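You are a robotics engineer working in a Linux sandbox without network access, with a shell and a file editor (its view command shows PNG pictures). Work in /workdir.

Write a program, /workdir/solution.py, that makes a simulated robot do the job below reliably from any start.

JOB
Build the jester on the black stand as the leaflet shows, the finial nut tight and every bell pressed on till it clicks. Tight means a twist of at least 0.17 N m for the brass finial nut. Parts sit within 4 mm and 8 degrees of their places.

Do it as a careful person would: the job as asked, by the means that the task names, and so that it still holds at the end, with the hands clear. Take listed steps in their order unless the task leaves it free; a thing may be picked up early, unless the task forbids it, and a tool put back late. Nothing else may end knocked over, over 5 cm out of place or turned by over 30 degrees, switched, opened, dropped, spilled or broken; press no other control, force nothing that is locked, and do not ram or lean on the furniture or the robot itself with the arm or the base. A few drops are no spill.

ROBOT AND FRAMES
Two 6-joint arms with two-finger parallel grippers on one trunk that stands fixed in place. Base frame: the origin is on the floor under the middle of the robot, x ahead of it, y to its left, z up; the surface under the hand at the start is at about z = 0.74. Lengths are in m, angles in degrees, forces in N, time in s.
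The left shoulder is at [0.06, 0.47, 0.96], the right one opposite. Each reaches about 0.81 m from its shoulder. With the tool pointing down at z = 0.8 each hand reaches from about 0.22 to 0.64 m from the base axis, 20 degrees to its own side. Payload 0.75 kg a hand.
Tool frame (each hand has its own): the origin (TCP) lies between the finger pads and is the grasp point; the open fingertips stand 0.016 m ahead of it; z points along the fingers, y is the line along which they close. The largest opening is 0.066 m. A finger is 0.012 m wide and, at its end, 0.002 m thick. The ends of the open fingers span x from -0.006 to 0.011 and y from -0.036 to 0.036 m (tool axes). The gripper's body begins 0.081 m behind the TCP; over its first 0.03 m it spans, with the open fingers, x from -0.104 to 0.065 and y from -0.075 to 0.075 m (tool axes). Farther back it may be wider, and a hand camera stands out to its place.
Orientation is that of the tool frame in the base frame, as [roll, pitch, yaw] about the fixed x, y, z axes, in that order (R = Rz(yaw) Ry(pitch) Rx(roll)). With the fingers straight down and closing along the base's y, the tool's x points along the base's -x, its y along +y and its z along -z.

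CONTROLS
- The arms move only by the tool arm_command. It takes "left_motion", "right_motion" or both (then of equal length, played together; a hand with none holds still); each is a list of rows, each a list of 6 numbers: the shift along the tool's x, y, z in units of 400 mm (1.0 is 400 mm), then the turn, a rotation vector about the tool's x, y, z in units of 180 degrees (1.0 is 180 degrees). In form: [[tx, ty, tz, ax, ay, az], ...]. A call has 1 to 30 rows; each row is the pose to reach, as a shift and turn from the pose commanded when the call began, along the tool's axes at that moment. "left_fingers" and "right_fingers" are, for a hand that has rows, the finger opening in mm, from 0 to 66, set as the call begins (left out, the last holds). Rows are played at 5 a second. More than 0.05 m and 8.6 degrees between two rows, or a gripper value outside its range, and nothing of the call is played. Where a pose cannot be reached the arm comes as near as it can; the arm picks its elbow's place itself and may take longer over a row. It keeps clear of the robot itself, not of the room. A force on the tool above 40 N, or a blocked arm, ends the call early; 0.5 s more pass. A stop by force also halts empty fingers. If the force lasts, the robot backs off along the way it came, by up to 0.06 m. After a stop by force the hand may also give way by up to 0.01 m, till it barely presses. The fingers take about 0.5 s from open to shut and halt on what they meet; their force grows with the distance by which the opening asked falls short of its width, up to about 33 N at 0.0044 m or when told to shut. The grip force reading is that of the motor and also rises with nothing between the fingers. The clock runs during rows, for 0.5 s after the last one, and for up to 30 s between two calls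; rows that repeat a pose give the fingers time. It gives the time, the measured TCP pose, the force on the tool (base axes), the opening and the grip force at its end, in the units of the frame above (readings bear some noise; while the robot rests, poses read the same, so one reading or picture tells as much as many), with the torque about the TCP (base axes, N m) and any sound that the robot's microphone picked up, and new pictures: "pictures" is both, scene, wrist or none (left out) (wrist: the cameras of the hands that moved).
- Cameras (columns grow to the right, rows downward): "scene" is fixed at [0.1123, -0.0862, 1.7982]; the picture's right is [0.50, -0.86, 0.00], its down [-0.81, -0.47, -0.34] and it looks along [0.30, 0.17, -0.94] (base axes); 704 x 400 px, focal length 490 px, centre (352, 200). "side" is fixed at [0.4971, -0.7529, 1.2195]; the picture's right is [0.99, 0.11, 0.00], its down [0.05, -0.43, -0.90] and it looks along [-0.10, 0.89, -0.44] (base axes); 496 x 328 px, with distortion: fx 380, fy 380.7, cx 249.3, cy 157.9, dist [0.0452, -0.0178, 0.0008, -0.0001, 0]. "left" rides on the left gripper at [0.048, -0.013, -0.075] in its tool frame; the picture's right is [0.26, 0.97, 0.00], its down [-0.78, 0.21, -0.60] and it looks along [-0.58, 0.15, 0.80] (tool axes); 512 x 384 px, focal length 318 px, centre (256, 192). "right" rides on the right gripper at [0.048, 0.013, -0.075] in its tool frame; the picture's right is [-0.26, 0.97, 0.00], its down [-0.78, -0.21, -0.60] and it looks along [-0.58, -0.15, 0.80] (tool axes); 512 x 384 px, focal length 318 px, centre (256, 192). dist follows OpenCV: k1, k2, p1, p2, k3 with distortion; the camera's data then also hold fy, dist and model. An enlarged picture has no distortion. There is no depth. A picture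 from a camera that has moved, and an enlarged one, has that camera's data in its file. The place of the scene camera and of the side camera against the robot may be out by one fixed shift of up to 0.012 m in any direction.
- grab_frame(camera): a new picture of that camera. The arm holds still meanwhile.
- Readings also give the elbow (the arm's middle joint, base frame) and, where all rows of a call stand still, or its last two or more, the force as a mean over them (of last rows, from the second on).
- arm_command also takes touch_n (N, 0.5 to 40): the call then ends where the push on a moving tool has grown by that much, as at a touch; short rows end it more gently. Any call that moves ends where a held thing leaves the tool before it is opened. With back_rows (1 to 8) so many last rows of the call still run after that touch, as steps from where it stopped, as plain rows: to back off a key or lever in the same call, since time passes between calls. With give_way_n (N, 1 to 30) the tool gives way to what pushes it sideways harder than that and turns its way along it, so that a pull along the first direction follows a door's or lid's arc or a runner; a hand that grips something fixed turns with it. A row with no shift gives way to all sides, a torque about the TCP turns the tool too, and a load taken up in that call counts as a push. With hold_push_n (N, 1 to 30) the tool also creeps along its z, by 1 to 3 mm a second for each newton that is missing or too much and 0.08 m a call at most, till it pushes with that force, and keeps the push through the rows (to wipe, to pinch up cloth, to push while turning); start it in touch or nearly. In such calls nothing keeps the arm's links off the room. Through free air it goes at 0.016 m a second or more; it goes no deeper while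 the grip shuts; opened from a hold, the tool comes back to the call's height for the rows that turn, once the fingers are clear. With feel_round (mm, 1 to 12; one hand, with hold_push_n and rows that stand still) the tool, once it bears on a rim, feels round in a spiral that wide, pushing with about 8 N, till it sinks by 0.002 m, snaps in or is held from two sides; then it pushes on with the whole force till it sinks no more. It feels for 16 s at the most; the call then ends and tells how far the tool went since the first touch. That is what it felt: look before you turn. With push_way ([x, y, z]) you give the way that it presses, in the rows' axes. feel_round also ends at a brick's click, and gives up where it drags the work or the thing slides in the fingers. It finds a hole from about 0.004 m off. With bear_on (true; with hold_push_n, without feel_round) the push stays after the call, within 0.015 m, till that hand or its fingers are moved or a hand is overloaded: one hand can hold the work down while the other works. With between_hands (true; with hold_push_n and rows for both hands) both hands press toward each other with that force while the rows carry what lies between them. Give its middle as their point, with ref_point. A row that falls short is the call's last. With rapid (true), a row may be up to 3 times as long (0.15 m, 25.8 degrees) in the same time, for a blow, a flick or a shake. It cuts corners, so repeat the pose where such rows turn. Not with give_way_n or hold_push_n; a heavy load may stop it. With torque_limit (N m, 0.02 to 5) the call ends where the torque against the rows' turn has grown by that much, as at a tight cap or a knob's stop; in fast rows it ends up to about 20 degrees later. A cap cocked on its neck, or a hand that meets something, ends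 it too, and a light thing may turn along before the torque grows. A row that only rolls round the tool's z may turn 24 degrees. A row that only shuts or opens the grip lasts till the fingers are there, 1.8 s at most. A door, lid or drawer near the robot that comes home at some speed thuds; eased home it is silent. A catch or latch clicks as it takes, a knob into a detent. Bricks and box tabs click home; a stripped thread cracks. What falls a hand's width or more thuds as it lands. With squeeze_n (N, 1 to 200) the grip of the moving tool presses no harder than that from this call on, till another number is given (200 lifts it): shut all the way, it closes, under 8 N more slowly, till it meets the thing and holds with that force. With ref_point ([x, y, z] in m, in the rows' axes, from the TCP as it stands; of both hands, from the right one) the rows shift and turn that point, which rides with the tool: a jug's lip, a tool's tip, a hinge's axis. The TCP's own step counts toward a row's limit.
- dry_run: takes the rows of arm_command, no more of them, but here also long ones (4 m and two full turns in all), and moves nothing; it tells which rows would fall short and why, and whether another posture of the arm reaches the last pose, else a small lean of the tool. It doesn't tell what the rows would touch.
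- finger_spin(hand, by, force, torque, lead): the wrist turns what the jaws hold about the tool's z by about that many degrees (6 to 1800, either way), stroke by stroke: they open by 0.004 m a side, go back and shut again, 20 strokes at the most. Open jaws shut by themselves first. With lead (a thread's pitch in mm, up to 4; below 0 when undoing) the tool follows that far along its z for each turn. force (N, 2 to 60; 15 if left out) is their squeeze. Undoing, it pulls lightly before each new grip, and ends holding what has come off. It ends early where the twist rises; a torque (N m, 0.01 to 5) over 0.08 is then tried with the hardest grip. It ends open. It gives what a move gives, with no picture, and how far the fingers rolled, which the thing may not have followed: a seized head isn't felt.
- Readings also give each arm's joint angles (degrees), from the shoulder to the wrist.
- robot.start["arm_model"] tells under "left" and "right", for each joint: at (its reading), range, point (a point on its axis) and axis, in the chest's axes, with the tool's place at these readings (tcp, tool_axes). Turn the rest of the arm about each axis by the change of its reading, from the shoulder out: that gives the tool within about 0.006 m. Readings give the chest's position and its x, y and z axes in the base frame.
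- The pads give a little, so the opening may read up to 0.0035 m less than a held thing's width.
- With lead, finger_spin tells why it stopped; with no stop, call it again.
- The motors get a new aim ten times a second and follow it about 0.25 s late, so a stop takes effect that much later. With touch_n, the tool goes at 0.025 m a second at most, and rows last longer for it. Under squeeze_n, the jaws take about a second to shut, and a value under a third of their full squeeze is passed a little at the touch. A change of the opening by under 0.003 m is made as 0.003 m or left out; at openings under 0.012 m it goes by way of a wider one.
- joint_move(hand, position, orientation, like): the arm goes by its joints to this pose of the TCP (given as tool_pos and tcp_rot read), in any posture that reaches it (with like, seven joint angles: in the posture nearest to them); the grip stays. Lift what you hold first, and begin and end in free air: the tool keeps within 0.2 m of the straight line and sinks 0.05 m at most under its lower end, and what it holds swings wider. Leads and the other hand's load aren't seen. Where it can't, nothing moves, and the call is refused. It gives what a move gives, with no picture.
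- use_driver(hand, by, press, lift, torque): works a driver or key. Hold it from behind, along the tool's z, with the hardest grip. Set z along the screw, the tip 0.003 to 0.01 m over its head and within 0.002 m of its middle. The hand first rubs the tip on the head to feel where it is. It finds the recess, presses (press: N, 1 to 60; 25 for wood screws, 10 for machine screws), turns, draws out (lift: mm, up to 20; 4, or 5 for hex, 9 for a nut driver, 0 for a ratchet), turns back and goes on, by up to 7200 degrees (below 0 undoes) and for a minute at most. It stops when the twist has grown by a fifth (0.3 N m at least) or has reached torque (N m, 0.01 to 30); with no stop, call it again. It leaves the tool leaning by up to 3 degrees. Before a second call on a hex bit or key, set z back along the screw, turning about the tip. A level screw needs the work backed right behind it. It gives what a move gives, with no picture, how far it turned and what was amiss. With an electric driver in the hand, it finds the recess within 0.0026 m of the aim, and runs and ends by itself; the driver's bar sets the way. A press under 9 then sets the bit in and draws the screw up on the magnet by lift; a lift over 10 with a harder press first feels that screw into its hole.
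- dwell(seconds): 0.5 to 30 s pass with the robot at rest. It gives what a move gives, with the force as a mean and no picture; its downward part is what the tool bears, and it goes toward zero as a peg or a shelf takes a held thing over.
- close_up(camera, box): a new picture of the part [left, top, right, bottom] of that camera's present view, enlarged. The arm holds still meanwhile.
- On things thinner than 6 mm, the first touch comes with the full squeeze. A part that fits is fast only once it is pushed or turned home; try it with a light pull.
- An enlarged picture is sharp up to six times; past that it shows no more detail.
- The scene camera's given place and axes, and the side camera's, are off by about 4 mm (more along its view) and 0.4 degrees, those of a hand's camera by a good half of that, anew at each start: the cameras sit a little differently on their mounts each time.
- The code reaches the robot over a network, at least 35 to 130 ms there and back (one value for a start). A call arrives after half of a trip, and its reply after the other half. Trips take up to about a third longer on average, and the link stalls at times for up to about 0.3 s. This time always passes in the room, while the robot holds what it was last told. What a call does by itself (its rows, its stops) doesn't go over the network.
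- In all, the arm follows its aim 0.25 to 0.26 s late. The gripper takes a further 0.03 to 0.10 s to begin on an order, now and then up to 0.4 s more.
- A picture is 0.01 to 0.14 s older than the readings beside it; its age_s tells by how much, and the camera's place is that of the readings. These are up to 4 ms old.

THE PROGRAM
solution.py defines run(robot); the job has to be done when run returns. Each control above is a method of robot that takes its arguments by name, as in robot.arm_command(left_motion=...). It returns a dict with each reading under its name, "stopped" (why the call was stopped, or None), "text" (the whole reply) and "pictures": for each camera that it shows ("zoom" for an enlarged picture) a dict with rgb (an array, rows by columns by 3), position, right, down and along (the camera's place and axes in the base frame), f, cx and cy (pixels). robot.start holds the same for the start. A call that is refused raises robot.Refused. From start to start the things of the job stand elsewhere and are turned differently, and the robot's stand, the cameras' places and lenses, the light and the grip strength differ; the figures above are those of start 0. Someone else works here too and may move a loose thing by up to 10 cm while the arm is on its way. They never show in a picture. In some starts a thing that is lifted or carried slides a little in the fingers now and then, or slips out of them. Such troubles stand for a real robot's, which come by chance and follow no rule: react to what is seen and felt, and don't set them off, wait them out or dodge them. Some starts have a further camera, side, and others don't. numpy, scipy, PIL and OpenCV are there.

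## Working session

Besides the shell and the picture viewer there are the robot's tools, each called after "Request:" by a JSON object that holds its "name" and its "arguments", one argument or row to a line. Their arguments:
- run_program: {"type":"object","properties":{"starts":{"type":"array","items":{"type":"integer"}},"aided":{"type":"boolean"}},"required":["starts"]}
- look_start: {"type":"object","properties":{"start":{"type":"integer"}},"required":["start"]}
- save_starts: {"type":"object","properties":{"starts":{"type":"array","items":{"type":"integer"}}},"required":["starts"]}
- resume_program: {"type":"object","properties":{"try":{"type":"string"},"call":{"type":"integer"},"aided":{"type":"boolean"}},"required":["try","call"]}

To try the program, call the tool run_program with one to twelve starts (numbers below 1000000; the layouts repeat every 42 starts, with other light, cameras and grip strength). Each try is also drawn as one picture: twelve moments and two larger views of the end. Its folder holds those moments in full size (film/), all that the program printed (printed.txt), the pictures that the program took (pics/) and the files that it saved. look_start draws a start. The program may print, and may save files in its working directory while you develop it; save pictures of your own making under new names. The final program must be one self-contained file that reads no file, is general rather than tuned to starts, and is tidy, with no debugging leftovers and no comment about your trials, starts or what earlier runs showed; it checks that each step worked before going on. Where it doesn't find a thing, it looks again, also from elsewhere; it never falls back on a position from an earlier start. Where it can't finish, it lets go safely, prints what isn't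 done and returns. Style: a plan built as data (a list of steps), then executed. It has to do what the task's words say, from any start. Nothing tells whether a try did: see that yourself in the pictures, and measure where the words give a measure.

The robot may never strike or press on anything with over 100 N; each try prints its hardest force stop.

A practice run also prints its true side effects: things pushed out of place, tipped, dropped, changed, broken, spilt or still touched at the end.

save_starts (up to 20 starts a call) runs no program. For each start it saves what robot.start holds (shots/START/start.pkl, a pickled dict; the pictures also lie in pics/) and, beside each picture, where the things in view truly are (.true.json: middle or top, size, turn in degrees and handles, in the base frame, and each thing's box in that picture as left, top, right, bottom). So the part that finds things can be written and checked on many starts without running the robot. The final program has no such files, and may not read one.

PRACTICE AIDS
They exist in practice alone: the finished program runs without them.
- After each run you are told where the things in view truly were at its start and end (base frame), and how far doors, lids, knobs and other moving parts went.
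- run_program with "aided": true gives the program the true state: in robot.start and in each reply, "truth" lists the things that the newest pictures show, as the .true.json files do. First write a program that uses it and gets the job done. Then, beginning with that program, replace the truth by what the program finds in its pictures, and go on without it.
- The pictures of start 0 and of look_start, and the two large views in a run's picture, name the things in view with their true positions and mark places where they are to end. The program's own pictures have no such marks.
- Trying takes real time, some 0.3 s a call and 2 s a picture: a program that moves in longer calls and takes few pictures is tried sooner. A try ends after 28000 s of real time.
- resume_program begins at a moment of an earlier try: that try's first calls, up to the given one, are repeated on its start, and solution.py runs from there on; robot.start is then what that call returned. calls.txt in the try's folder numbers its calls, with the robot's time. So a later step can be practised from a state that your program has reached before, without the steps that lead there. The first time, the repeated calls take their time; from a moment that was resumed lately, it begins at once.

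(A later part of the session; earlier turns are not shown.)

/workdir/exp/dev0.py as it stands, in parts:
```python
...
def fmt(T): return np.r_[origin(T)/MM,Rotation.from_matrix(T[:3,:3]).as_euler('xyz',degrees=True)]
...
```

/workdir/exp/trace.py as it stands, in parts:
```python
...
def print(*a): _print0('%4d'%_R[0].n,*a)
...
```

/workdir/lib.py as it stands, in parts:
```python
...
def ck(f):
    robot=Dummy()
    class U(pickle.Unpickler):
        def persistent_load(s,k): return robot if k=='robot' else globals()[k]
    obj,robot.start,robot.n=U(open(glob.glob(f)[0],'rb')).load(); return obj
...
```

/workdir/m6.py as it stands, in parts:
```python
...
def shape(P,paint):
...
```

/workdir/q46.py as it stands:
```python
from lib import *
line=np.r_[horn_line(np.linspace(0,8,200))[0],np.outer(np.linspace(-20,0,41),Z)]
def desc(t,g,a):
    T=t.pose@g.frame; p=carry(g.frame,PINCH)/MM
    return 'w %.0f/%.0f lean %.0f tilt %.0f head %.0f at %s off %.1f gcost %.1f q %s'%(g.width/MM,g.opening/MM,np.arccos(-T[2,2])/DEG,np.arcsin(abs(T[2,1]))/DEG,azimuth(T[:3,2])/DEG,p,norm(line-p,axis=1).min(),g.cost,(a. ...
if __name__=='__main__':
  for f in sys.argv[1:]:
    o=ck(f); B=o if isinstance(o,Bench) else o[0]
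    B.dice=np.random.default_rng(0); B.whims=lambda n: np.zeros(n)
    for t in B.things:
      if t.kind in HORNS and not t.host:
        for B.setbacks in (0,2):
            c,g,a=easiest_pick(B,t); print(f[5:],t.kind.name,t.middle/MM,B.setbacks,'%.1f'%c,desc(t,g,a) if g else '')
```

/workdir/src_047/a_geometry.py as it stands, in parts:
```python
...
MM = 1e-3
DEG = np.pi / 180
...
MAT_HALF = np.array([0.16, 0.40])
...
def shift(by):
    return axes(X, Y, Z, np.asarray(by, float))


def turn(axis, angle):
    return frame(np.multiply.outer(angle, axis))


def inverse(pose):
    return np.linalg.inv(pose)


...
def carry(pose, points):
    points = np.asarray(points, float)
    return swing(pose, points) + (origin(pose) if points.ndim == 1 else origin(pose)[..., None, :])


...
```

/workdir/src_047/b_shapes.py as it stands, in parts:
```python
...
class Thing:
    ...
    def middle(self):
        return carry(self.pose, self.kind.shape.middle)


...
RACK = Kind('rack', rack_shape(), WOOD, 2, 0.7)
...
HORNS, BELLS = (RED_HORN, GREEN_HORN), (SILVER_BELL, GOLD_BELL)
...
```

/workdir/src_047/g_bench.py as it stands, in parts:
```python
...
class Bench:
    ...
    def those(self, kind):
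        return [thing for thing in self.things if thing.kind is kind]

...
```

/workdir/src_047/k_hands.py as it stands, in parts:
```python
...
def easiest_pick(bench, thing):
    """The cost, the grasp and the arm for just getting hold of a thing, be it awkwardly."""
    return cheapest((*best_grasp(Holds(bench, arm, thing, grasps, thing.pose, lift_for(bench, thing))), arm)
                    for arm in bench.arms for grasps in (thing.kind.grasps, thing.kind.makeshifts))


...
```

View /workdir/v/a.png

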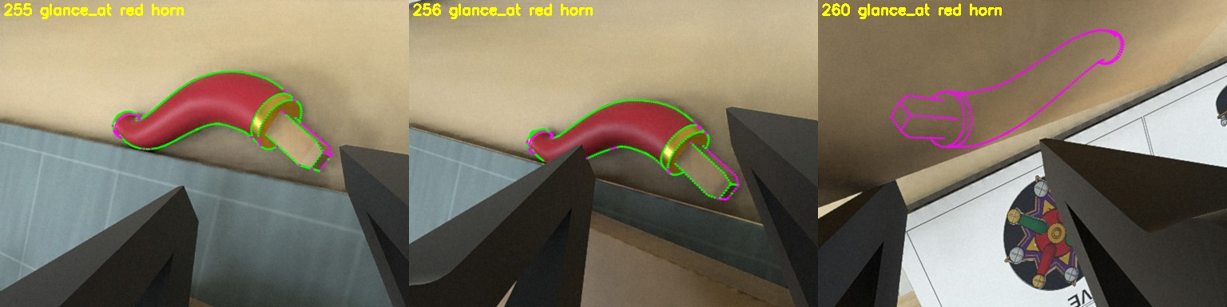

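```bash
cd /workdir && cat > q50.py <<'E'
from q46 import *
for f in ['runs/047_start170/ck_1362.pkl','runs/046_start128/ck_1[2-4]*s.pkl','runs/047_start64/ck_0770.pkl']:
    o=ck(f); B=o if isinstance(o,Bench) else o[0]
    B.dice=np.random.default_rng(0); B.whims=lambda n: np.zeros(n); B.setbacks=0
    R=B.those(RACK)[0]; P=R.pose; print(f,'rack',fmt(P),np.ptp(RACK.shape.points,axis=0)/MM)
    for d in (0,-.02,-.04,-.3):
      R.pose=shift(d*X)@P
      for t in B.things:
        if t.kind in HORNS and not t.host and t.middle[0]>.6:
            c,g,a=easiest_pick(B,t); print(d,t.kind.name,t.middle/MM,'%.1f'%c,(a.side,desc(t,g,a)) if g else '')
E
time python3 q50.py; sed -n '/^def rack_shape/,/^def /p' src/b_shapes.py; grep -n "PALM\|HAND =" src/b_shapes.py src/f_arm.py src/c_chain.py; cat src/f_arm.py
```

```text
runs/047_start170/ck_1362.pkl rack [ 582.41 -175.59  749.      0.      0.    179.53] [100.   220.    24.02]
0 green horn [ 707.85 -183.42  750.9 ] 3.7 ('right', 'w 15/21 lean 31 tilt 30 head 21 at [12.   -1.22 32.56] off 1.4 gcost 1.0 q [25. 64. 46. -3. 39. 94.]')
0 red horn [688.07 -63.14 747.61] inf 
-0.02 green horn [ 707.85 -183.42  750.9 ] 3.7 ('right', 'w 15/21 lean 31 tilt 30 head 21 at [12.   -1.22 32.56] off 1.4 gcost 1.0 q [25. 64. 46. -3. 39. 94.]')
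-0.02 red horn [688.07 -63.14 747.61] inf 
-0.04 green horn [ 707.85 -183.42  750.9 ] 3.5 ('right', 'w 16/22 lean 35 tilt 32 head 21 at [ 5.82 -1.51 26.1 ] off 1.7 gcost 1.0 q [  25.   62.   52.   -4.   31. -100.]')
-0.04 red horn [688.07 -63.14 747.61] inf 
-0.3 green horn [ 707.85 -183.42  750.9 ] 3.5 ('right', 'w 16/22 lean 35 tilt 32 head 21 at [ 5.82 -1.51 26.1 ] off 1.7 gcost 1.0 q [24. 62. 51. -3. 32. 78.]')
-0.3 red horn [688.07 -63.14 747.61] 12.8 ('right', 'w 17/36 lean 48 tilt 20 head 47 at [0.84 3.89 4.99] off 4.0 gcost 7.4 q [ 28.  69.  43.  36.  25. 165.]')
runs/046_start128/ck_1[2-4]*s.pkl rack [ 563.85 -179.6   749.      0.      0.     -1.02] [100.   220.    24.02]
0 green horn [ 689.73 -188.66  750.13] 4.0 ('right', 'w 16/22 lean 33 tilt 30 head 20 at [ 5.82 -1.51 26.1 ] off 1.7 gcost 1.0 q [  25.   63.   49.   -4.   34. -101.]')
0 red horn [684.73 -71.59 754.5 ] inf 
-0.02 green horn [ 689.73 -188.66  750.13] 4.0 ('right', 'w 16/22 lean 33 tilt 30 head 20 at [ 5.82 -1.51 26.1 ] off 1.7 gcost 1.0 q [  25.   63.   49.   -4.   34. -101.]')
-0.02 red horn [684.73 -71.59 754.5 ] inf 
-0.04 green horn [ 689.73 -188.66  750.13] 4.0 ('right', 'w 16/22 lean 33 tilt 30 head 20 at [ 5.82 -1.51 26.1 ] off 1.7 gcost 1.0 q [  25.   63.   49.   -4.   34. -101.]')
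-0.04 red horn [684.73 -71.59 754.5 ] inf 
-0.3 green horn [ 689.73 -188.66  750.13] 4.0 ('right', 'w 16/22 lean 33 tilt 30 head 20 at [ 5.82 -1.51 26.1 ] off 1.7 gcost 1.0 q [  25.   63.   49.   -4.   34. -101.]')
-0.3 red horn [684.73 -71.59 754.5 ] inf 
runs/047_start64/ck_0770.pkl rack [ 567.97 -130.3   749.      0.      0.   -178.01] [100.   220.    24.02]
0 red horn [ 691.07 -138.99  747.88] 2.3 ('right', 'w 17/26 lean 38 tilt 23 head 36 at [ 2.13 -0.06 16.49] off 0.2 gcost 0.4 q [ 26.  65.  45.   9.  33. -58.]')
0 green horn [ 662.03 -219.28  756.04] 4.1 ('right', 'w 14/19 lean 26 tilt 26 head 41 at [18.8   3.03 38.58] off 3.5 gcost 2.7 q [19. 57. 58. 13. 42. 65.]')
0 red horn [645.35 -66.72 756.2 ] 7.8 ('right', 'w 8/16 lean 37 tilt 14 head 61 at [ -0.12   2.06 -12.59] off 2.1 gcost 3.0 q [ 27.  67.  42.  28.  44. -30.]')
0 green horn [637.26  30.59 756.04] inf 
-0.02 red horn [ 691.07 -138.99  747.88] 2.3 ('right', 'w 17/26 lean 38 tilt 23 head 36 at [ 2.13 -0.06 16.49] off 0.2 gcost 0.4 q [ 26.  65.  45.   9.  33. -58.]')
-0.02 green horn [ 662.03 -219.28  756.04] 3.0 ('right', 'w 17/22 lean 33 tilt 13 head 67 at [ 2.02  1.85 18.22] off 2.0 gcost 1.1 q [17. 61. 52. 31. 50. 86.]')
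-0.02 red horn [645.35 -66.72 756.2 ] 4.4 ('right', 'w 8/16 lean 39 tilt 2 head 46 at [  0.31   2.04 -12.59] off 2.1 gcost 3.0 q [ 30.  61.  54.  19.  30. -30.]')
-0.02 green horn [637.26  30.59 756.04] inf 
-0.04 red horn [ 691.07 -138.99  747.88] 2.3 ('right', 'w 17/26 lean 38 tilt 23 head 36 at [ 2.13 -0.06 16.49] off 0.2 gcost 0.4 q [ 26.  65.  45.   9.  33. -58.]')
-0.04 green horn [ 662.03 -219.28  756.04] 3.0 ('right', 'w 17/22 lean 33 tilt 13 head 67 at [ 2.02  1.85 18.22] off 2.0 gcost 1.1 q [17. 61. 52. 31. 50. 86.]')
-0.04 red horn [645.35 -66.72 756.2 ] 3.8 ('right', 'w 8/14 lean 36 tilt 22 head 28 at [  0.6    1.85 -12.12] off 2.0 gcost 2.2 q [ 34.  62.  51.  -8.  32. -31.]')
-0.04 green horn [637.26  30.59 756.04] inf 
-0.3 red horn [ 691.07 -138.99  747.88] 2.3 ('right', 'w 16/25 lean 41 tilt 36 head 17 at [ 5.31 -0.08 23.37] off 0.2 gcost 0.4 q [ 31.  66.  46. -21.  30. -37.]')
-0.3 green horn [ 662.03 -219.28  756.04] 3.0 ('right', 'w 17/22 lean 33 tilt 13 head 67 at [ 2.02  1.85 18.22] off 2.0 gcost 1.1 q [17. 61. 52. 31. 50. 86.]')
-0.3 red horn [645.35 -66.72 756.2 ] 3.8 ('right', 'w 8/14 lean 36 tilt 22 head 28 at [  0.6    1.85 -12.12] off 2.0 gcost 2.2 q [ 34.  62.  51.  -8.  32. -31.]')
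-0.3 green horn [637.26  30.59 756.04] 5.3 ('right', 'w 8/14 lean 46 tilt 39 head 39 at [ -1.3    1.45 -12.12] off 2.0 gcost 2.2 q [ 44.  68.  43. -11.  24.  71.]')
def rack_shape():
    socket = [(square(11), 24), (square(10.6), 24.02), (square(8.6), 23.6), (0.01, 23.6)]
    return Shape(bar([(z, -50, 50, -110, 110) for z in (0, 24)], WOOD),
                 *[loft(socket, [WOOD, ANY, DARK], 8, (0, y)) for y in (-84, -28, 28, 84)], grain=3 * MM)


def leaflet_shape():
src/b_shapes.py:207:PALM = Shape(bar([(-101, -19, 27, -76, 76), (-74, -19, 27, -76, 76)]),
src/b_shapes.py:212:HAND = np.r_[finger_shape((1, -1), 16).skin, finger_shape((1, -1), 30).skin, PALM.skin]
src/f_arm.py:180:                + [(PALM, frames[6]), (FOREARM, frames[3] @ shift(-self.chain.fore * X))])


# ---------------------------------------------------------------- driving an arm

STIFFNESS = np.array([160, 250, 230, 75, 75, 10])
LEARNING = np.array([0.45, 0.6, 0.6, 0.4, 0.4, 0.3])
LARGEST_BIAS = np.array([0.2, 1.2, 1, 0.45, 0.45, 0.45]) * DEG


class Arm:
    """Moves one arm along joint paths, making up for the friction in its joints."""

    def __init__(self, robot, side, sounds):
        self.robot, self.side, self.sounds = robot, side, sounds
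        start = robot.start
        mount = inverse(self.read_pose(start)) @ stated_pose(start['pictures'][side])
        self.chain = Chain(start['arm_model'][side], np.round(start['chest position'], 3), mount)
        self.held = self.grip = None
        self.note(start)
        self.aim = self.q
        self.lag = np.zeros(6)
        self.bias = np.zeros((2, 6))
        self.forward = np.ones(6, int)
        self.gain = np.ones(3)
        self.sightings = []

    def read_pose(self, reply):
        angles = Rotation.from_euler('xyz', reply[self.side + '_tcp_rot'], degrees=True)
        return frame(angles.as_rotvec(), reply[self.side + '_tool_pos'])

    def note(self, reply):
        self.reply = reply
        self.q = self.chain.read_joints(self.read_pose(reply))
        self.width = reply[self.side + '_gripper_width']
        self.force = np.array(reply.get(self.side + '_mean force', reply[self.side + '_force']))
        self.wrench = np.r_[self.force, reply[self.side + '_torque']]
        self.sounds.add(str(reply.get('heard')))
        if self.held:
            self.held.pose = self.pose @ self.grip

    @property
    def pose(self):
        return self.chain.tool(self.q)

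    @property
    def is_empty(self):
        return self.width < 3 * MM

    def take_aim(self):
        """Commands the aim outright: rows only add to the commanded pose, which a row that falls short changes."""
        pose = self.chain.tool(self.aim, true=False)
        with contextlib.suppress(self.robot.Refused):
            self.note(self.robot.joint_move(
                hand=self.side, position=origin(pose).tolist(), like=self.reply[self.side + '_joint angles'],
                orientation=Rotation.from_matrix(pose[:3, :3]).as_euler('xyz', degrees=True).tolist()))

    def play(self, aims, opening=None, **options):
        """Sends joint aims as rows."""
        aims = self.paced([self.aim, *np.clip(aims, *self.chain.ranges)], 0.045, 8 * DEG)
        if opening is not None:
            options[self.side + '_fingers'] = float(np.clip(opening / MM, 0, 66))
        for first in range(0, len(aims), 30):
            batch = aims[first:first + 30]
            moves = inverse(self.chain.tool(self.aim, true=False)) @ self.chain.tool(batch, true=False)
            options[self.side + '_motion'] = np.hstack([origin(moves) / 0.4, rotvec_of(moves) / np.pi]).tolist()
            self.note(self.robot.arm_command(**options))
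            self.aim = batch[-1]
            if self.reply['stopped']:
                self.aim, self.lag = self.q, np.zeros(6)
                raise Setback('the %s arm was stopped: %s' % (self.side, self.reply['stopped']))
            if 'out of reach' in self.reply['text']:
                self.aim = self.q + self.lag
                self.take_aim()
                raise Setback('the %s arm fell short' % self.side)

    def paced(self, path, length, angle):
        """The path after its first point, in steps no longer than given."""
        steps = []
        for a, b in zip(path, path[1:]):
            poses = self.chain.tool(np.linspace(a, b, 9))
            pieces = 8 * gap(poses[:-1], poses[1:])
            count = max(norm(pieces[:, :3], axis=1).max() / length, norm(pieces[:, 3:], axis=1).max() / angle,
                        abs(b - a).max() / angle)
            steps.extend(np.linspace(a, b, int(count) + 2)[1:])
        return np.array(steps)

    def dead_band(self, q):
        """How far the aim leads each joint when it turns backward, and when it turns forward."""
        frames = self.chain.frames(q)
        load = norm(((origin(frames[3]) + origin(frames[6])) / 2 - self.chain.shoulder)[:2])
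        return np.array([[-0.16, -0.9 - 3.1 * load, -0.75, -0.2, -0.18, -0.2],
                         [0.16, -0.17, -0.05, 0.2, 0.18, 0.2]]) * DEG + self.bias

    @property
    def goal(self):
        """The joint angles last asked for."""
        return self.aim - self.lag

    def load(self, point, forces):
        """How far the aim has to lead the joints for a point of the tool to exert these forces."""
        return forces @ self.chain.jacobian(self.q, point)[:3] / STIFFNESS

    def led(self, path, load=0.):
        """Aims that make the joints follow the path in spite of their friction, and not creep where they rest."""
        aims, last, rested = [], self.goal, 0
        for q in path:
            rested, band = np.where(abs(q - last) > 1e-5, 0, rested + 1), self.dead_band(q) + load
            self.forward = np.where(rested, self.forward, q > last)
            self.lag = np.select([rested == 0, rested > 3], [band[self.forward, range(6)], band.mean(0)], self.lag)
            aims.append(q + self.lag)
            last = q
        return aims

    def follow(self, path, pace=0.04, **options):
        """Goes through the joint angles of the path, slowing down at each."""
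        steps, last = [], self.goal
        for q in path:
            leg = np.r_[[last], self.paced([last, q], pace, 7 * DEG)]
            steps += list(leg[1:-1]) + [q + share * (leg[-2] - q) for share in (0.4, 0.1, 0)]
            last = q
        return self.play(self.led(steps + [last] * 2), **options)

    def line(self, end, count=4):
        """Joint angles along the straight way from the pose last asked for, as far as the joints allow."""
        start = self.chain.tool(self.goal)
        path = self.chain.joints(nudged(start, np.linspace(0, 1, count + 1)[1:, None] * gap(start, end)))
        return np.clip(path, JOINT_LIMITS[0] - 4 * DEG, JOINT_LIMITS[1] + 4 * DEG)

    def glide(self, end, pace=0.005, **options):
        length = norm(gap(self.chain.tool(self.goal), end) * [1, 1, 1, 0.1, 0.1, 0.1])
        path = self.line(end, int(length / pace) + 2)
        easing = [path[-1] + share * (path[-2] - path[-1]) for share in (0.4, 0.1, 0)]
        return self.play(self.led(list(path[:-1]) + easing), **options)

    def slide(self, by, pace=0.005, **options):
        return self.glide(shift(by) @ self.chain.tool(self.goal), pace, **options)

    def fingers(self, opening, rows=4, **options):
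        """Stays where it is, pushing on nothing, and sets the fingers."""
        self.lag = self.dead_band(self.q).mean(0)
        self.play([self.q + self.lag] * rows, opening, **options)

    def ease(self):
        self.fingers(None, 2)

    def exert(self, q, point, forces):
        """Aims so far beyond a posture that a point of the tool, if held up there, exerts these forces in turn."""
        here, lower = self.chain.joints(shift([0 * Z, -5 * MM * Z]) @ self.chain.tool(q))
        self.forward = (lower > here - 1e-6).astype(int)
        lags = self.dead_band(q)[self.forward, range(6)] + self.load(point, forces)
        self.lag = lags[-1]
        self.play(q + lags)

    def learn(self, q):
        """Corrects the dead band by how far the free arm has stopped from a posture."""
        self.bias[self.forward, range(6)] += np.clip(LEARNING * (q - self.q), -0.3 * DEG, 0.3 * DEG)
        self.bias = np.clip(self.bias, -LARGEST_BIAS, LARGEST_BIAS)

    def settle(self, pose, way, point=FINGERTIP, within=0.4 * MM, tries=5):
        """Closes in on a pose, each joint turning as it will further along the way, till a point is in line."""
        q, onward = self.chain.joints(shift([0 * way, 8 * MM * way]) @ pose)
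        if leeway(q) < -4 * DEG:
            raise Setback('the %s arm does not reach there' % self.side)
        least = np.array([0.3, 0.3, 0.4, 0.7, 0.7, 0.8]) * DEG
        run_up = np.where(onward < q - 1e-6, -1, 1) * np.maximum(abs(onward - q), least)
        for _ in range(tries):
            start = list(self.paced([self.goal, q - 1.3 * run_up], 0.008, 4 * DEG))
            self.play(self.led(start + [q - run_up * share for share in (1.3, 1, 0.6, 0.3, 0.12, 0.03, 0, 0)]))
            self.learn(q)
            miss = carry(self.pose, point) - carry(pose, point)
            if norm(np.cross(miss, way)) < within and abs(miss @ way) < 3 * within:
                break
        return miss

    def bodies(self, q=None, width=None):
        """The shapes of the fingers, the palm and the forearm, each with its pose."""
        frames = self.chain.frames(self.q if q is None else q)
        half = (self.width if width is None else width) / 2
        return ([(FINGERS[side], frames[6] @ shift(side * half * Y)) for side in FINGERS]
                + [(PALM, frames[6]), (FOREARM, frames[3] @ shift(-self.chain.fore * X))])
real	0m37.659s
user	0m37.457s
sys	0m0.389s
```

```bash
cd /workdir && cat > q51.py <<'E'
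from q46 import *
B=ck('runs/047_start170/ck_1362.pkl')
B.dice=np.random.default_rng(0); B.whims=lambda n: np.zeros(n); B.setbacks=0
t=[t for t in B.things if t.kind in HORNS and not t.host and 'red' in t.kind.name][0]; P=t.pose; m=t.middle
g=[t for t in B.things if t.kind in HORNS and not t.host and 'green' in t.kind.name][0]
print(fmt(B.mat),MAT_HALF,fmt(P), carry(inverse(B.mat)@P,t.kind.shape.skin).min(0))
B.arms=B.arms
for dx,dy,r in eval(sys.argv[1]):
    t.pose=shift(m+np.array([dx,dy,0])*MM)@turn(Z,r*DEG)@shift(-m)@P
    c,gg,a=easiest_pick(B,t); print(dx,dy,r,'%.1f'%c,(a.side,desc(t,gg,a)) if gg else '',flush=True)
E
(python3 q51.py "[(10,0,0),(20,0,0),(0,-30,0),(10,-30,0),(20,-30,0),(0,-60,0),(10,-60,0),(20,-60,0)]" > o1.txt &
python3 q51.py "[(10,0,20),(10,0,-20),(20,0,40),(20,0,-40),(10,-30,20),(10,-30,-20),(20,-30,40),(20,-30,-40)]" > o2.txt; wait); cat o1.txt o2.txt; sed -n 185,262p src/b_shapes.py; sed -n '/^def strain/,/^class/p;/^def leeway/,/^def/p' src/c_chain.py; grep -n "GRACE\b.*=\|JOINT_LIMITS =" src/*
```

```text
[518.68  75.48 749.     0.     0.    -0.5 ] [0.16 0.4 ] [692.75 -92.16 749.16  89.92   5.04 151.75] [ 0.16 -0.18 -0.01]
10 0 0 inf 
20 0 0 inf 
0 -30 0 11.0 ('right', 'w 17/33 lean 39 tilt 1 head 32 at [1.39 4.09 6.26] off 4.3 gcost 5.8 q [30. 68. 41.  3. 32.  1.]')
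10 -30 0 6.0 ('right', 'w 8/14 lean 37 tilt 23 head 28 at [  0.6    1.85 -12.12] off 2.0 gcost 2.2 q [ 29.  68.  42.  -1.  33. -34.]')
20 -30 0 8.9 ('right', 'w 8/14 lean 37 tilt 23 head 28 at [  0.6    1.85 -12.12] off 2.0 gcost 2.2 q [ 28.  70.  38.  -0.  35. 145.]')
0 -60 0 8.9 ('right', 'w 17/31 lean 38 tilt 0 head 47 at [ 2.62  4.09 13.94] off 4.3 gcost 5.3 q [ 24.  69.  39.  22.  39. -32.]')
10 -60 0 9.7 ('right', 'w 17/26 lean 35 tilt 11 head 33 at [1.08 4.01 6.69] off 4.2 gcost 4.1 q [ 26.  69.  38.   7.  39. 155.]')
20 -60 0 11.0 ('right', 'w 17/33 lean 39 tilt 1 head 32 at [1.39 4.09 6.26] off 4.3 gcost 5.8 q [26. 70. 38.  7. 34. -5.]')
[518.68  75.48 749.     0.     0.    -0.5 ] [0.16 0.4 ] [692.75 -92.16 749.16  89.92   5.04 151.75] [ 0.16 -0.18 -0.01]
10 0 20 inf 
10 0 -20 inf 
20 0 40 inf 
20 0 -40 inf 
10 -30 20 inf 
10 -30 -20 10.7 ('right', 'w 17/24 lean 39 tilt 1 head 30 at [0.44 4.   5.88] off 4.0 gcost 3.7 q [30. 68. 40.  1. 32.  4.]')
20 -30 40 inf 
20 -30 -40 9.2 ('right', 'w 17/24 lean 39 tilt 24 head 40 at [-1.23  3.9   6.04] off 4.1 gcost 3.7 q [  27.   70.   38.   15.   35. -158.]')
    slot = [(2.1, -1.6), (2.2, -1.6), (9, -37.5), (11, -43), (19, -50), (19, -53), (-13, -53), (-13, -50), (-12, -37.5)]
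    inner, outer = [7, 5.75, -0.1], [26, 22.7, 1.9]
    rings = np.array([[(x, opening / 2 + np.interp(z, [-72, -37.5, 16], depths), z) for x, z in outline]
                      for outline, depths in ((rim, inner), (rim, outer), (slot, outer), (slot, inner), (rim, inner),
                                              (rim, np.add(inner, 0.01)))])
    shape = Shape(*[(rings[:, ::side] * [MM, side * MM, MM], DARK) for side in sides], grain=3 * MM)
    front = shape.points[:, 2] > -26 * MM
    shape.points, shape.runs, shape.sides, shape.marked = (
        values[front] for values in (shape.points, shape.runs, shape.sides, shape.marked))
    shape.skin = np.r_[shape.points, thinned(shape.skin, 7 * MM)]
    return shape


POST_TOP = 156
PIN_LENGTH = 4.8
TENON = 18.3
RUFF_PINS = np.c_[ring_of(57, 4, 45 * DEG), [4] * 4]
CROWN_HOLE = np.array([22, 0, 22])
HORN_PIN = np.array([38.85, 0, 60.2])
FINGERS = {side: finger_shape([side]) for side in (1, -1)}
OPEN = finger_shape((1, -1), 66.4)
FINGERTIP = np.array([3.3, 0, 16]) * MM
PALM = Shape(bar([(-101, -19, 27, -76, 76), (-74, -19, 27, -76, 76)]),
             bar([(-94, 27, 66, -26, 26), (-72, 42, 62, -26, 26)]),
             bar([(-136, -39, 14, -18, 18), (-86, -39, 14, -18, 18)]),
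             bar([(-140, -80, -39, -22, 22), (-120, -108, -39, -22, 22), (-96, -98, -90, -22, 22)]),
             loft([(1, -235), (38, -225), (38, -136), (1, -136)], DARK, 8), grain=12 * MM)
HAND = np.r_[finger_shape((1, -1), 16).skin, finger_shape((1, -1), 30).skin, PALM.skin]
FOREARM = Shape(bar([(-30, -20, 290, -35, 35), (30, -20, 290, -35, 35)]), grain=25 * MM)


# ---------------------------------------------------------------- kinds of things and how they are held

@dataclass
class Grasps:
    """Tool frames in a thing's own, each with the width held, the opening for going round it, and a cost."""
    frame: np.ndarray
    width: np.ndarray
    opening: np.ndarray
    cost: np.ndarray

    def __getitem__(self, which):
        return Grasps(self.frame[which], self.width[which], self.opening[which], self.cost[which])


@dataclass(eq=False)
class Kind:
    """clarity: the share of its edges that a good close picture shows; lean: how far it may lie tilted;
    makeshifts: grasps that only serve to get it out of an awkward place."""
    name: str
    shape: Shape
    paint: int
    symmetry: int
    clarity: float
    lean: int = 0
    grasps: Grasps = None
    makeshifts: Grasps = None


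@dataclass(eq=False)
class Thing:
    """host: the thing on which it has been fitted; seat: its due pose on that; lay: its pose when last picked up."""
    kind: Kind
    pose: np.ndarray
    host: 'Thing' = None
    seat: np.ndarray = None
    lay: np.ndarray = None
    tries: int = 0

    @property
    def body(self):
        return self.kind.shape, self.pose

    @property
    def middle(self):
        return carry(self.pose, self.kind.shape.middle)


def leeway(q):
    """How far the nearest joint is from its limit."""
    return np.minimum(q - JOINT_LIMITS[0], JOINT_LIMITS[1] - q).min(-1)


def strain(q, grace=0.):
def strain(q, grace=0.):
    """How awkward a posture is; infinite where it lies beyond the limits by more than the grace."""
    cost = (42 * DEG / q[..., 2]) ** 5 + (q[..., 3] / 1.6) ** 2 + (q[..., 5] / 2.8) ** 2 + np.exp(-leeway(q) / (12 * DEG))
    return np.where(leeway(q) > -grace, cost, np.inf)
src/c_chain.py:7:JOINT_LIMITS = np.array([[-170, -95, 22, -165, 14, -168], [170, 67, 170, 165, 121, 168]]) * DEG
src/c_chain.py:8:GRACE = 3 * DEG
```

```bash
cd /workdir && sed -i 's/^B.arms=B.arms/B.things.remove(g)/' q51.py && (python3 q51.py "[(0,-90,0),(0,-120,0),(0,-180,0),(0,-240,0),(0,-300,0)]" > o1.txt &
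python3 q51.py "[(10,-60,0),(10,-90,0),(10,-120,0),(10,-180,0),(10,-240,0)]" > o2.txt; wait); cat o1.txt o2.txt; python3 - <<'E'
from lib import *
B=ck('runs/047_start170/ck_1362.pkl'); print(np.array(B.arms[1].chain.ranges)/DEG)
E
sed -n '/^def horn_line/,/^def rack/p' src/b_shapes.py | head -50; sed -n '/^def tool_axes/,/^def /p' src/a_geometry.py
```

```text
[518.68  75.48 749.     0.     0.    -0.5 ] [0.16 0.4 ] [692.75 -92.16 749.16  89.92   5.04 151.75] [ 0.16 -0.18 -0.01]
0 -90 0 6.8 ('right', 'w 17/22 lean 31 tilt 11 head 49 at [0.34 4.09 6.64] off 4.1 gcost 3.0 q [ 22.  68.  37.  19.  47. -54.]')
0 -120 0 5.4 ('right', 'w 17/22 lean 31 tilt 11 head 49 at [0.34 4.09 6.64] off 4.1 gcost 3.0 q [ 19.  65.  45.  22.  45. -59.]')
0 -180 0 3.4 ('right', 'w 17/23 lean 24 tilt 23 head 14 at [ 2.49  1.34 16.57] off 1.4 gcost 1.0 q [ 20.  63.  47.  -3.  46. -59.]')
0 -240 0 2.9 ('right', 'w 17/23 lean 24 tilt 23 head 14 at [ 2.49  1.34 16.57] off 1.4 gcost 1.0 q [ 14.  58.  57.   0.  41. -67.]')
0 -300 0 2.7 ('right', 'w 17/23 lean 23 tilt 23 head -11 at [ 2.46  0.95 16.85] off 1.0 gcost 0.9 q [ 12.  57.  58. -12.  44. -60.]')
[518.68  75.48 749.     0.     0.    -0.5 ] [0.16 0.4 ] [692.75 -92.16 749.16  89.92   5.04 151.75] [ 0.16 -0.18 -0.01]
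10 -60 0 5.1 ('right', 'w 8/14 lean 37 tilt 23 head 28 at [  0.6    1.85 -12.12] off 2.0 gcost 2.2 q [ 26.  63.  51.   2.  29. -39.]')
10 -90 0 4.1 ('right', 'w 17/23 lean 37 tilt 23 head 33 at [0.63 1.85 7.87] off 1.9 gcost 1.4 q [ 24.  65.  48.  11.  32. -52.]')
10 -120 0 3.5 ('right', 'w 8/14 lean 30 tilt 23 head 15 at [  0.54   1.66 -11.63] off 1.7 gcost 2.0 q [ 24.  61.  52.  -7.  37. -34.]')
10 -180 0 3.1 ('right', 'w 8/14 lean 30 tilt 23 head 15 at [  0.54   1.66 -11.63] off 1.7 gcost 2.0 q [ 18.  56.  62.  -2.  31. -42.]')
10 -240 0 3.0 ('right', 'w 8/14 lean 30 tilt 23 head 15 at [  0.54   1.66 -11.63] off 1.7 gcost 2.0 q [ 12.  53.  68.   4.  28. -53.]')
[[-174.6 -103.6    2.4 -174.6 -104.6 -174.6]
 [ 174.6   69.6  177.6  174.6  125.6  174.6]]
def horn_line(u):
    """Middle, direction and radius (mm) of a horn, from its foot (0) to its tip (8)."""
    knots = [(0, 0, 3.45, 8.4), (0.5, 0, 11.5, 8.6), (3.8, 0, 20.7, 8.3), (9.25, 0, 29.05, 7.65), (17.25, 0, 35.5, 7.05),
             (25.4, 0, 40.5, 6.45), (33.15, 0, 45.75, 5.85), (38.15, 0, 52.55, 5), (38.85, 0, 58.5, 4.65)]
    line = CubicSpline(range(9), knots, bc_type=((1, [0, 0, 8.5, 0]), (1, [0, 0, 6.5, -0.4])))
    return line(u)[:, :3], unit(line(u, 1)[:, :3]), line(u)[:, 3]


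def horn_shape(paint):
    middles, ways, radii = horn_line(np.linspace(0, 8, 25))
    rings = middles[:, None] + radii[:, None, None] * (ring_of(1, 20) @ np.stack([np.cross(Y, ways), 0 * ways + Y], 1))
    tenon = loft([(0.01, -TENON), (square(5.6), -TENON), (square(8.1), 3 - TENON), (square(8.1), 0)], WOOD, 8)
    bands = [loft([(0.01, low), (radius, low), (radius, high), (0.01, high)], YELLOW, 20, (x, 0))
             for x, radius, low, high in ((0, 8.4, 0, 3.45), (HORN_PIN[0], 5.45, 58.5, HORN_PIN[2]))]
    return Shape((rings * MM, paint), tenon, *bands, pin(*HORN_PIN), grain=1.5 * MM)


def stand_shape():
    foot = loft([(70, 0), (70, 12), (60, 15), (24.3, 17.3), (19.8, 29), (22, 37), (22, 38), (square(8), 38)], DARK, 48)
    post = loft([(square(8), 38), (square(8), 141), (square(5.6), 144), (0.01, 144)], YELLOW, 8)
    return Shape(foot, post, loft([(2.9, 144), (2.9, 154.4), (1.9, 156), (0.01, 156)], YELLOW, 16))


def rack_shape():
def tool_axes(heading, tilt, roll=0.):
    """Fingers down, leaning by tilt toward the heading, then rolled about themselves."""
    return turn(Z, heading) @ turn(Y, np.pi - np.asarray(tilt)) @ turn(Z, roll)
```

```bash
cd /workdir && python3 q29.py 'runs/04[3-7]*' 2>&1 | awk 'length($0)<200' | tail -5; cat q29.py; sed -n 176,186p src/b_shapes.py; sed -n '/^HORN_GRASPS/,$p' src/b_shapes.py
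```

```text
(True, np.False_, np.True_, True) 9
(True, np.True_, np.False_, False) 4
(True, np.True_, np.False_, True) 20
(True, np.True_, np.True_, False) 6
(True, np.True_, np.True_, True) 1
from lib import *
import re,collections
line=np.r_[horn_line(np.linspace(0,8,200))[0],np.outer(np.linspace(-20,0,41),Z)]
rows=[]
for d in sorted(sum((glob.glob(a) for a in sys.argv[1:]),[])):
    try: L=open(d+'/log.txt').read().split('\n')
    except: continue
    for i,l in enumerate(L):
        m=re.search(r'take (left|right) (.* horn) cost ([\d.]+) w (\d+)/(\d+) lean (\d+) tilt (\d+) \[(.*)\]',l)
        if not m: continue
        if 'grip' in L[i-1] : continue
        p=np.array([float(x) for x in m[8].split()]); off=norm(line-p,axis=1).min()
        out='?'
        for k in L[i+1:i+60]:
            if 'Setback' in k: out=k.split('Setback: ')[1][:70]; break
            if 'inspect' in k or 'bearings' in k or ' take ' in k: out='ok'; break
        rows.append(('relay' in L[i-1],p[2]<0,round(off,1),d[5:],l[:5],m[3],m[4],m[5],m[6],m[7],out))
c=collections.Counter()
for r in sorted(rows):
    c[(r[0],r[1],r[2]>2.6,r[-1]=='ok')]+=1
    if r[-1]!='ok' or r[1] or r[2]>2.6: print(*r)
for k in sorted(c): print(k,c[k])
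def leaflet_shape():
    """With its prop; only the foot of the page is painted, as the hands' cameras see little more."""
    sections = [(height, 0.577 * height, 155, -210, 210) for height in (0, 60, 260)]
    return Shape(bar(sections, [ANY, (ANY, ANY, WHITE, ANY), ANY, ANY]), grain=6 * MM)


def finger_shape(sides, opening=0):
    """One finger or both; only the edges of the front part are exact, so only those are kept."""
    rim = [(-1.4, 16), (8.4, 16), (20, -37.5), (28, -42), (31, -50), (24, -72), (-20, -72), (-25, -50), (-22, -37.5)]
    slot = [(2.1, -1.6), (2.2, -1.6), (9, -37.5), (11, -43), (19, -50), (19, -53), (-13, -53), (-13, -50), (-12, -37.5)]
    inner, outer = [7, 5.75, -0.1], [26, 22.7, 1.9]
HORN_GRASPS = (horn_grasps(np.arange(0.8, 6.1, 0.75), [0], [5], 4),
               horn_grasps([-1, 0.7, 1.6, 2.5, 3.4, 4.3, 5.2, 6.1, 7], [-36, -18, 0, 18, 36], [3, 0.5], 2.2))
ROUND = 24
CLEAR_OF_NOSE = [*range(0, 91, 15), *range(180, 271, 15)]
LEAFLET = Kind('leaflet', leaflet_shape(), WHITE, 1, 0.6)
RACK = Kind('rack', rack_shape(), WOOD, 2, 0.7)
STAND = Kind('stand', stand_shape(), DARK, 4, 0.62)
RUFF = Kind('ruff', ruff_shape(), PURPLE, 4, 0.36, 5, *round_grasps(30, 11, 5.5))
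FRILL = Kind('frill', frill_shape(), YELLOW, 4, 0.55, 10, *round_grasps(26, 9.5, 5.2))
HEAD = Kind('head', head_shape(), WHITE, 1, 0.6, 120, *round_grasps(55.6, 31, 20, CLEAR_OF_NOSE))
CROWN = Kind('crown', crown_shape(), RED, 4, 0.4, 10, *round_grasps(59.6, 12, 4))
NUT = Kind('nut', nut_shape(), YELLOW, ROUND, 0.52, 150, *round_grasps(25, 9, 3))
SILVER_BELL = Kind('silver bell', bell_shape(9.5, 12.15, SILVER), SILVER, ROUND, 0.46, 180,
                   *round_grasps(19, 12.2, 5.5, lean_cost=6))
GOLD_BELL = Kind('gold bell', bell_shape(8.5, 11.3, YELLOW), YELLOW, ROUND, 0.5, 180,
                 *round_grasps(17, 11.3, 5, lean_cost=6))
RED_HORN = Kind('red horn', horn_shape(RED), RED, 1, 0.6, 150, *HORN_GRASPS)
GREEN_HORN = Kind('green horn', horn_shape(GREEN), GREEN, 1, 0.52, 150, *HORN_GRASPS)
HORNS, BELLS = (RED_HORN, GREEN_HORN), (SILVER_BELL, GOLD_BELL)
MASKED_HEAD = head_shape(masked=True)
SLIT_BELLS = {SILVER_BELL: bell_shape(9.5, 12.15, SILVER, (0, 90)), GOLD_BELL: bell_shape(8.5, 11.3, YELLOW, (0, 90))}
STOCK = [RACK, LEAFLET, STAND, RUFF, FRILL, CROWN, HEAD, *HORNS * 2, NUT] + [GOLD_BELL] * 4 + [SILVER_BELL] * 4
```

```bash
cd /workdir && python3 q29.py 'runs/04[3-7]*' 2>&1 | grep "^True\|^(" | cut -c1-140
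```

```text
True False 1.4 047_start32 1498  1.1 13 18 18 17 the fingers do not get round the green horn
True False 1.9 046_start132 1481  1.1 14 19 34 4 the red horn does not come to lie handily
True False 2.0 045_start24 1146  1.1 17 22 43 13 the green horn has moved
True False 2.0 045_start24 1165  1.1 17 22 43 14 the green horn has moved
True False 2.0 045_start24 1183  1.1 17 22 44 14 the green horn has moved
True False 2.0 045_start25 1434  2.1 17 25 40 1 the green horn is not made out in the fingers
True False 3.5 047_start41 1587  2.5 17 22 38 38 ok
True False 3.7 047_start170 1454  4.0 17 24 49 1 the red horn has moved
True False 3.7 047_start170 1551  4.0 17 24 49 1 the red horn has moved
True False 3.8 046_start128 1243  3.6 17 25 30 25 ok
True False 3.9 043_start95 1577  2.8 15 19 35 7 ok
True False 3.9 047_start37 1510  2.7 14 19 28 27 ok
True False 4.0 043_start94 1565  2.9 17 22 48 25 ok
True False 4.0 045_start22 1528  2.8 13 17 39 31 the left arm was stopped: stopped in row 5 (left hand): the held thing
True False 4.0 047_start170 1396  7.4 17 36 48 20 the fingers do not get round the red horn
True False 4.0 047_start170 1435  7.4 17 36 48 20 the red horn has moved
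True False 4.0 047_start170 1477  7.4 17 36 48 20 the red horn has moved
True False 4.0 047_start170 1497  7.4 17 36 48 20 the red horn has moved
True False 4.0 047_start170 1530  7.4 17 36 48 20 the red horn has moved
True False 4.0 047_start170 1572  7.4 17 36 48 20 the red horn has moved
True False 4.0 047_start170 1593  7.4 17 36 48 20 the red horn has moved
True False 4.1 046_start136 1290  3.5 12 17 32 22 the right arm was stopped: stopped in row 5 (right hand): the held thi
True False 4.1 047_start170 1211  3.7 17 25 37 25 ok
True False 4.1 047_start32 1526  2.7 14 18 39 20 ok
True False 4.2 045_start28 1360  5.6 10 20 46 10 ok
True False 4.3 045_start22 1595  5.9 14 31 46 13 ok
True True 1.0 043_start87 1871  1.9 8 14 35 35 ok
True True 1.0 046_start129 1556  1.5 8 14 35 35 ok
True True 1.0 047_start38 1156  1.9 8 14 37 37 ok
True True 1.4 043_start102 1630  1.9 8 14 10 2 ok
True True 1.4 043_start85   69  1.9 8 14 26 7 ok
True True 1.4 045_start21 1014  1.9 8 14 27 25 ok
True True 1.4 046_start127   69  1.6 8 14 26 7 ok
True True 1.4 046_start134 1287  1.6 8 14 39 38 ok
True True 1.4 046_start27 1248  1.6 8 14 34 33 ok
True True 1.7 045_start23 1048  2.3 8 15 20 1 ok
True True 1.7 046_start133 1117  1.9 8 15 20 2 ok
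True True 1.8 043_start99 1515  2.3 8 15 32 25 ok
True True 1.8 045_start26 1369  2.0 8 14 18 17 ok
True True 1.8 046_start134 1245  2.3 8 14 31 8 the right arm was stopped: stopped in row 7 (right hand): the held thi
True True 1.8 047_start38 1392  2.3 8 15 32 26 ok
True True 1.8 047_start41 1558  2.3 8 15 42 38 the fingers do not get round the red horn
True True 1.9 047_start36 1401  2.2 8 14 37 32 ok
True True 2.0 043_start87 1743  2.2 8 14 32 14 ok
True True 2.0 043_start92 1709  2.4 8 14 26 12 ok
True True 2.0 046_start129 1425  1.8 8 14 33 12 ok
True True 2.0 047_start38 1274  2.4 8 14 37 33 ok
True True 2.0 047_start39 1439  2.4 8 14 37 27 ok
True True 2.1 045_start22 1741  3.0 8 16 38 13 the fingers missed the red horn
True True 2.3 047_start64 1288  5.3 8 24 39 20 the fingers missed the red horn
True True 3.5 045_start22 1825  4.5 8 14 41 11 ok
True True 4.0 046_start128 1438  15.1 8 19 55 21 the fingers missed the red horn
True True 4.1 045_start22 1495  4.4 8 16 42 42 the fingers missed the green horn
True True 4.2 045_start22 1215  5.6 8 19 39 20 the fingers missed the red horn
True True 4.2 045_start28 1295  5.6 8 19 39 20 the fingers missed the red horn
True True 4.2 045_start28 1327  5.6 8 19 39 20 the fingers missed the red horn
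True True 4.4 046_start128 1410  14.5 8 19 48 30 the fingers do not get round the red horn
(False, np.False_, np.False_, False) 5
(False, np.False_, np.False_, True) 180
(True, np.False_, np.False_, False) 6
(True, np.False_, np.False_, True) 44
(True, np.False_, np.True_, False) 11
(True, np.False_, np.True_, True) 9
(True, np.True_, np.False_, False) 4
(True, np.True_, np.False_, True) 20
(True, np.True_, np.True_, False) 6
(True, np.True_, np.True_, True) 1
```

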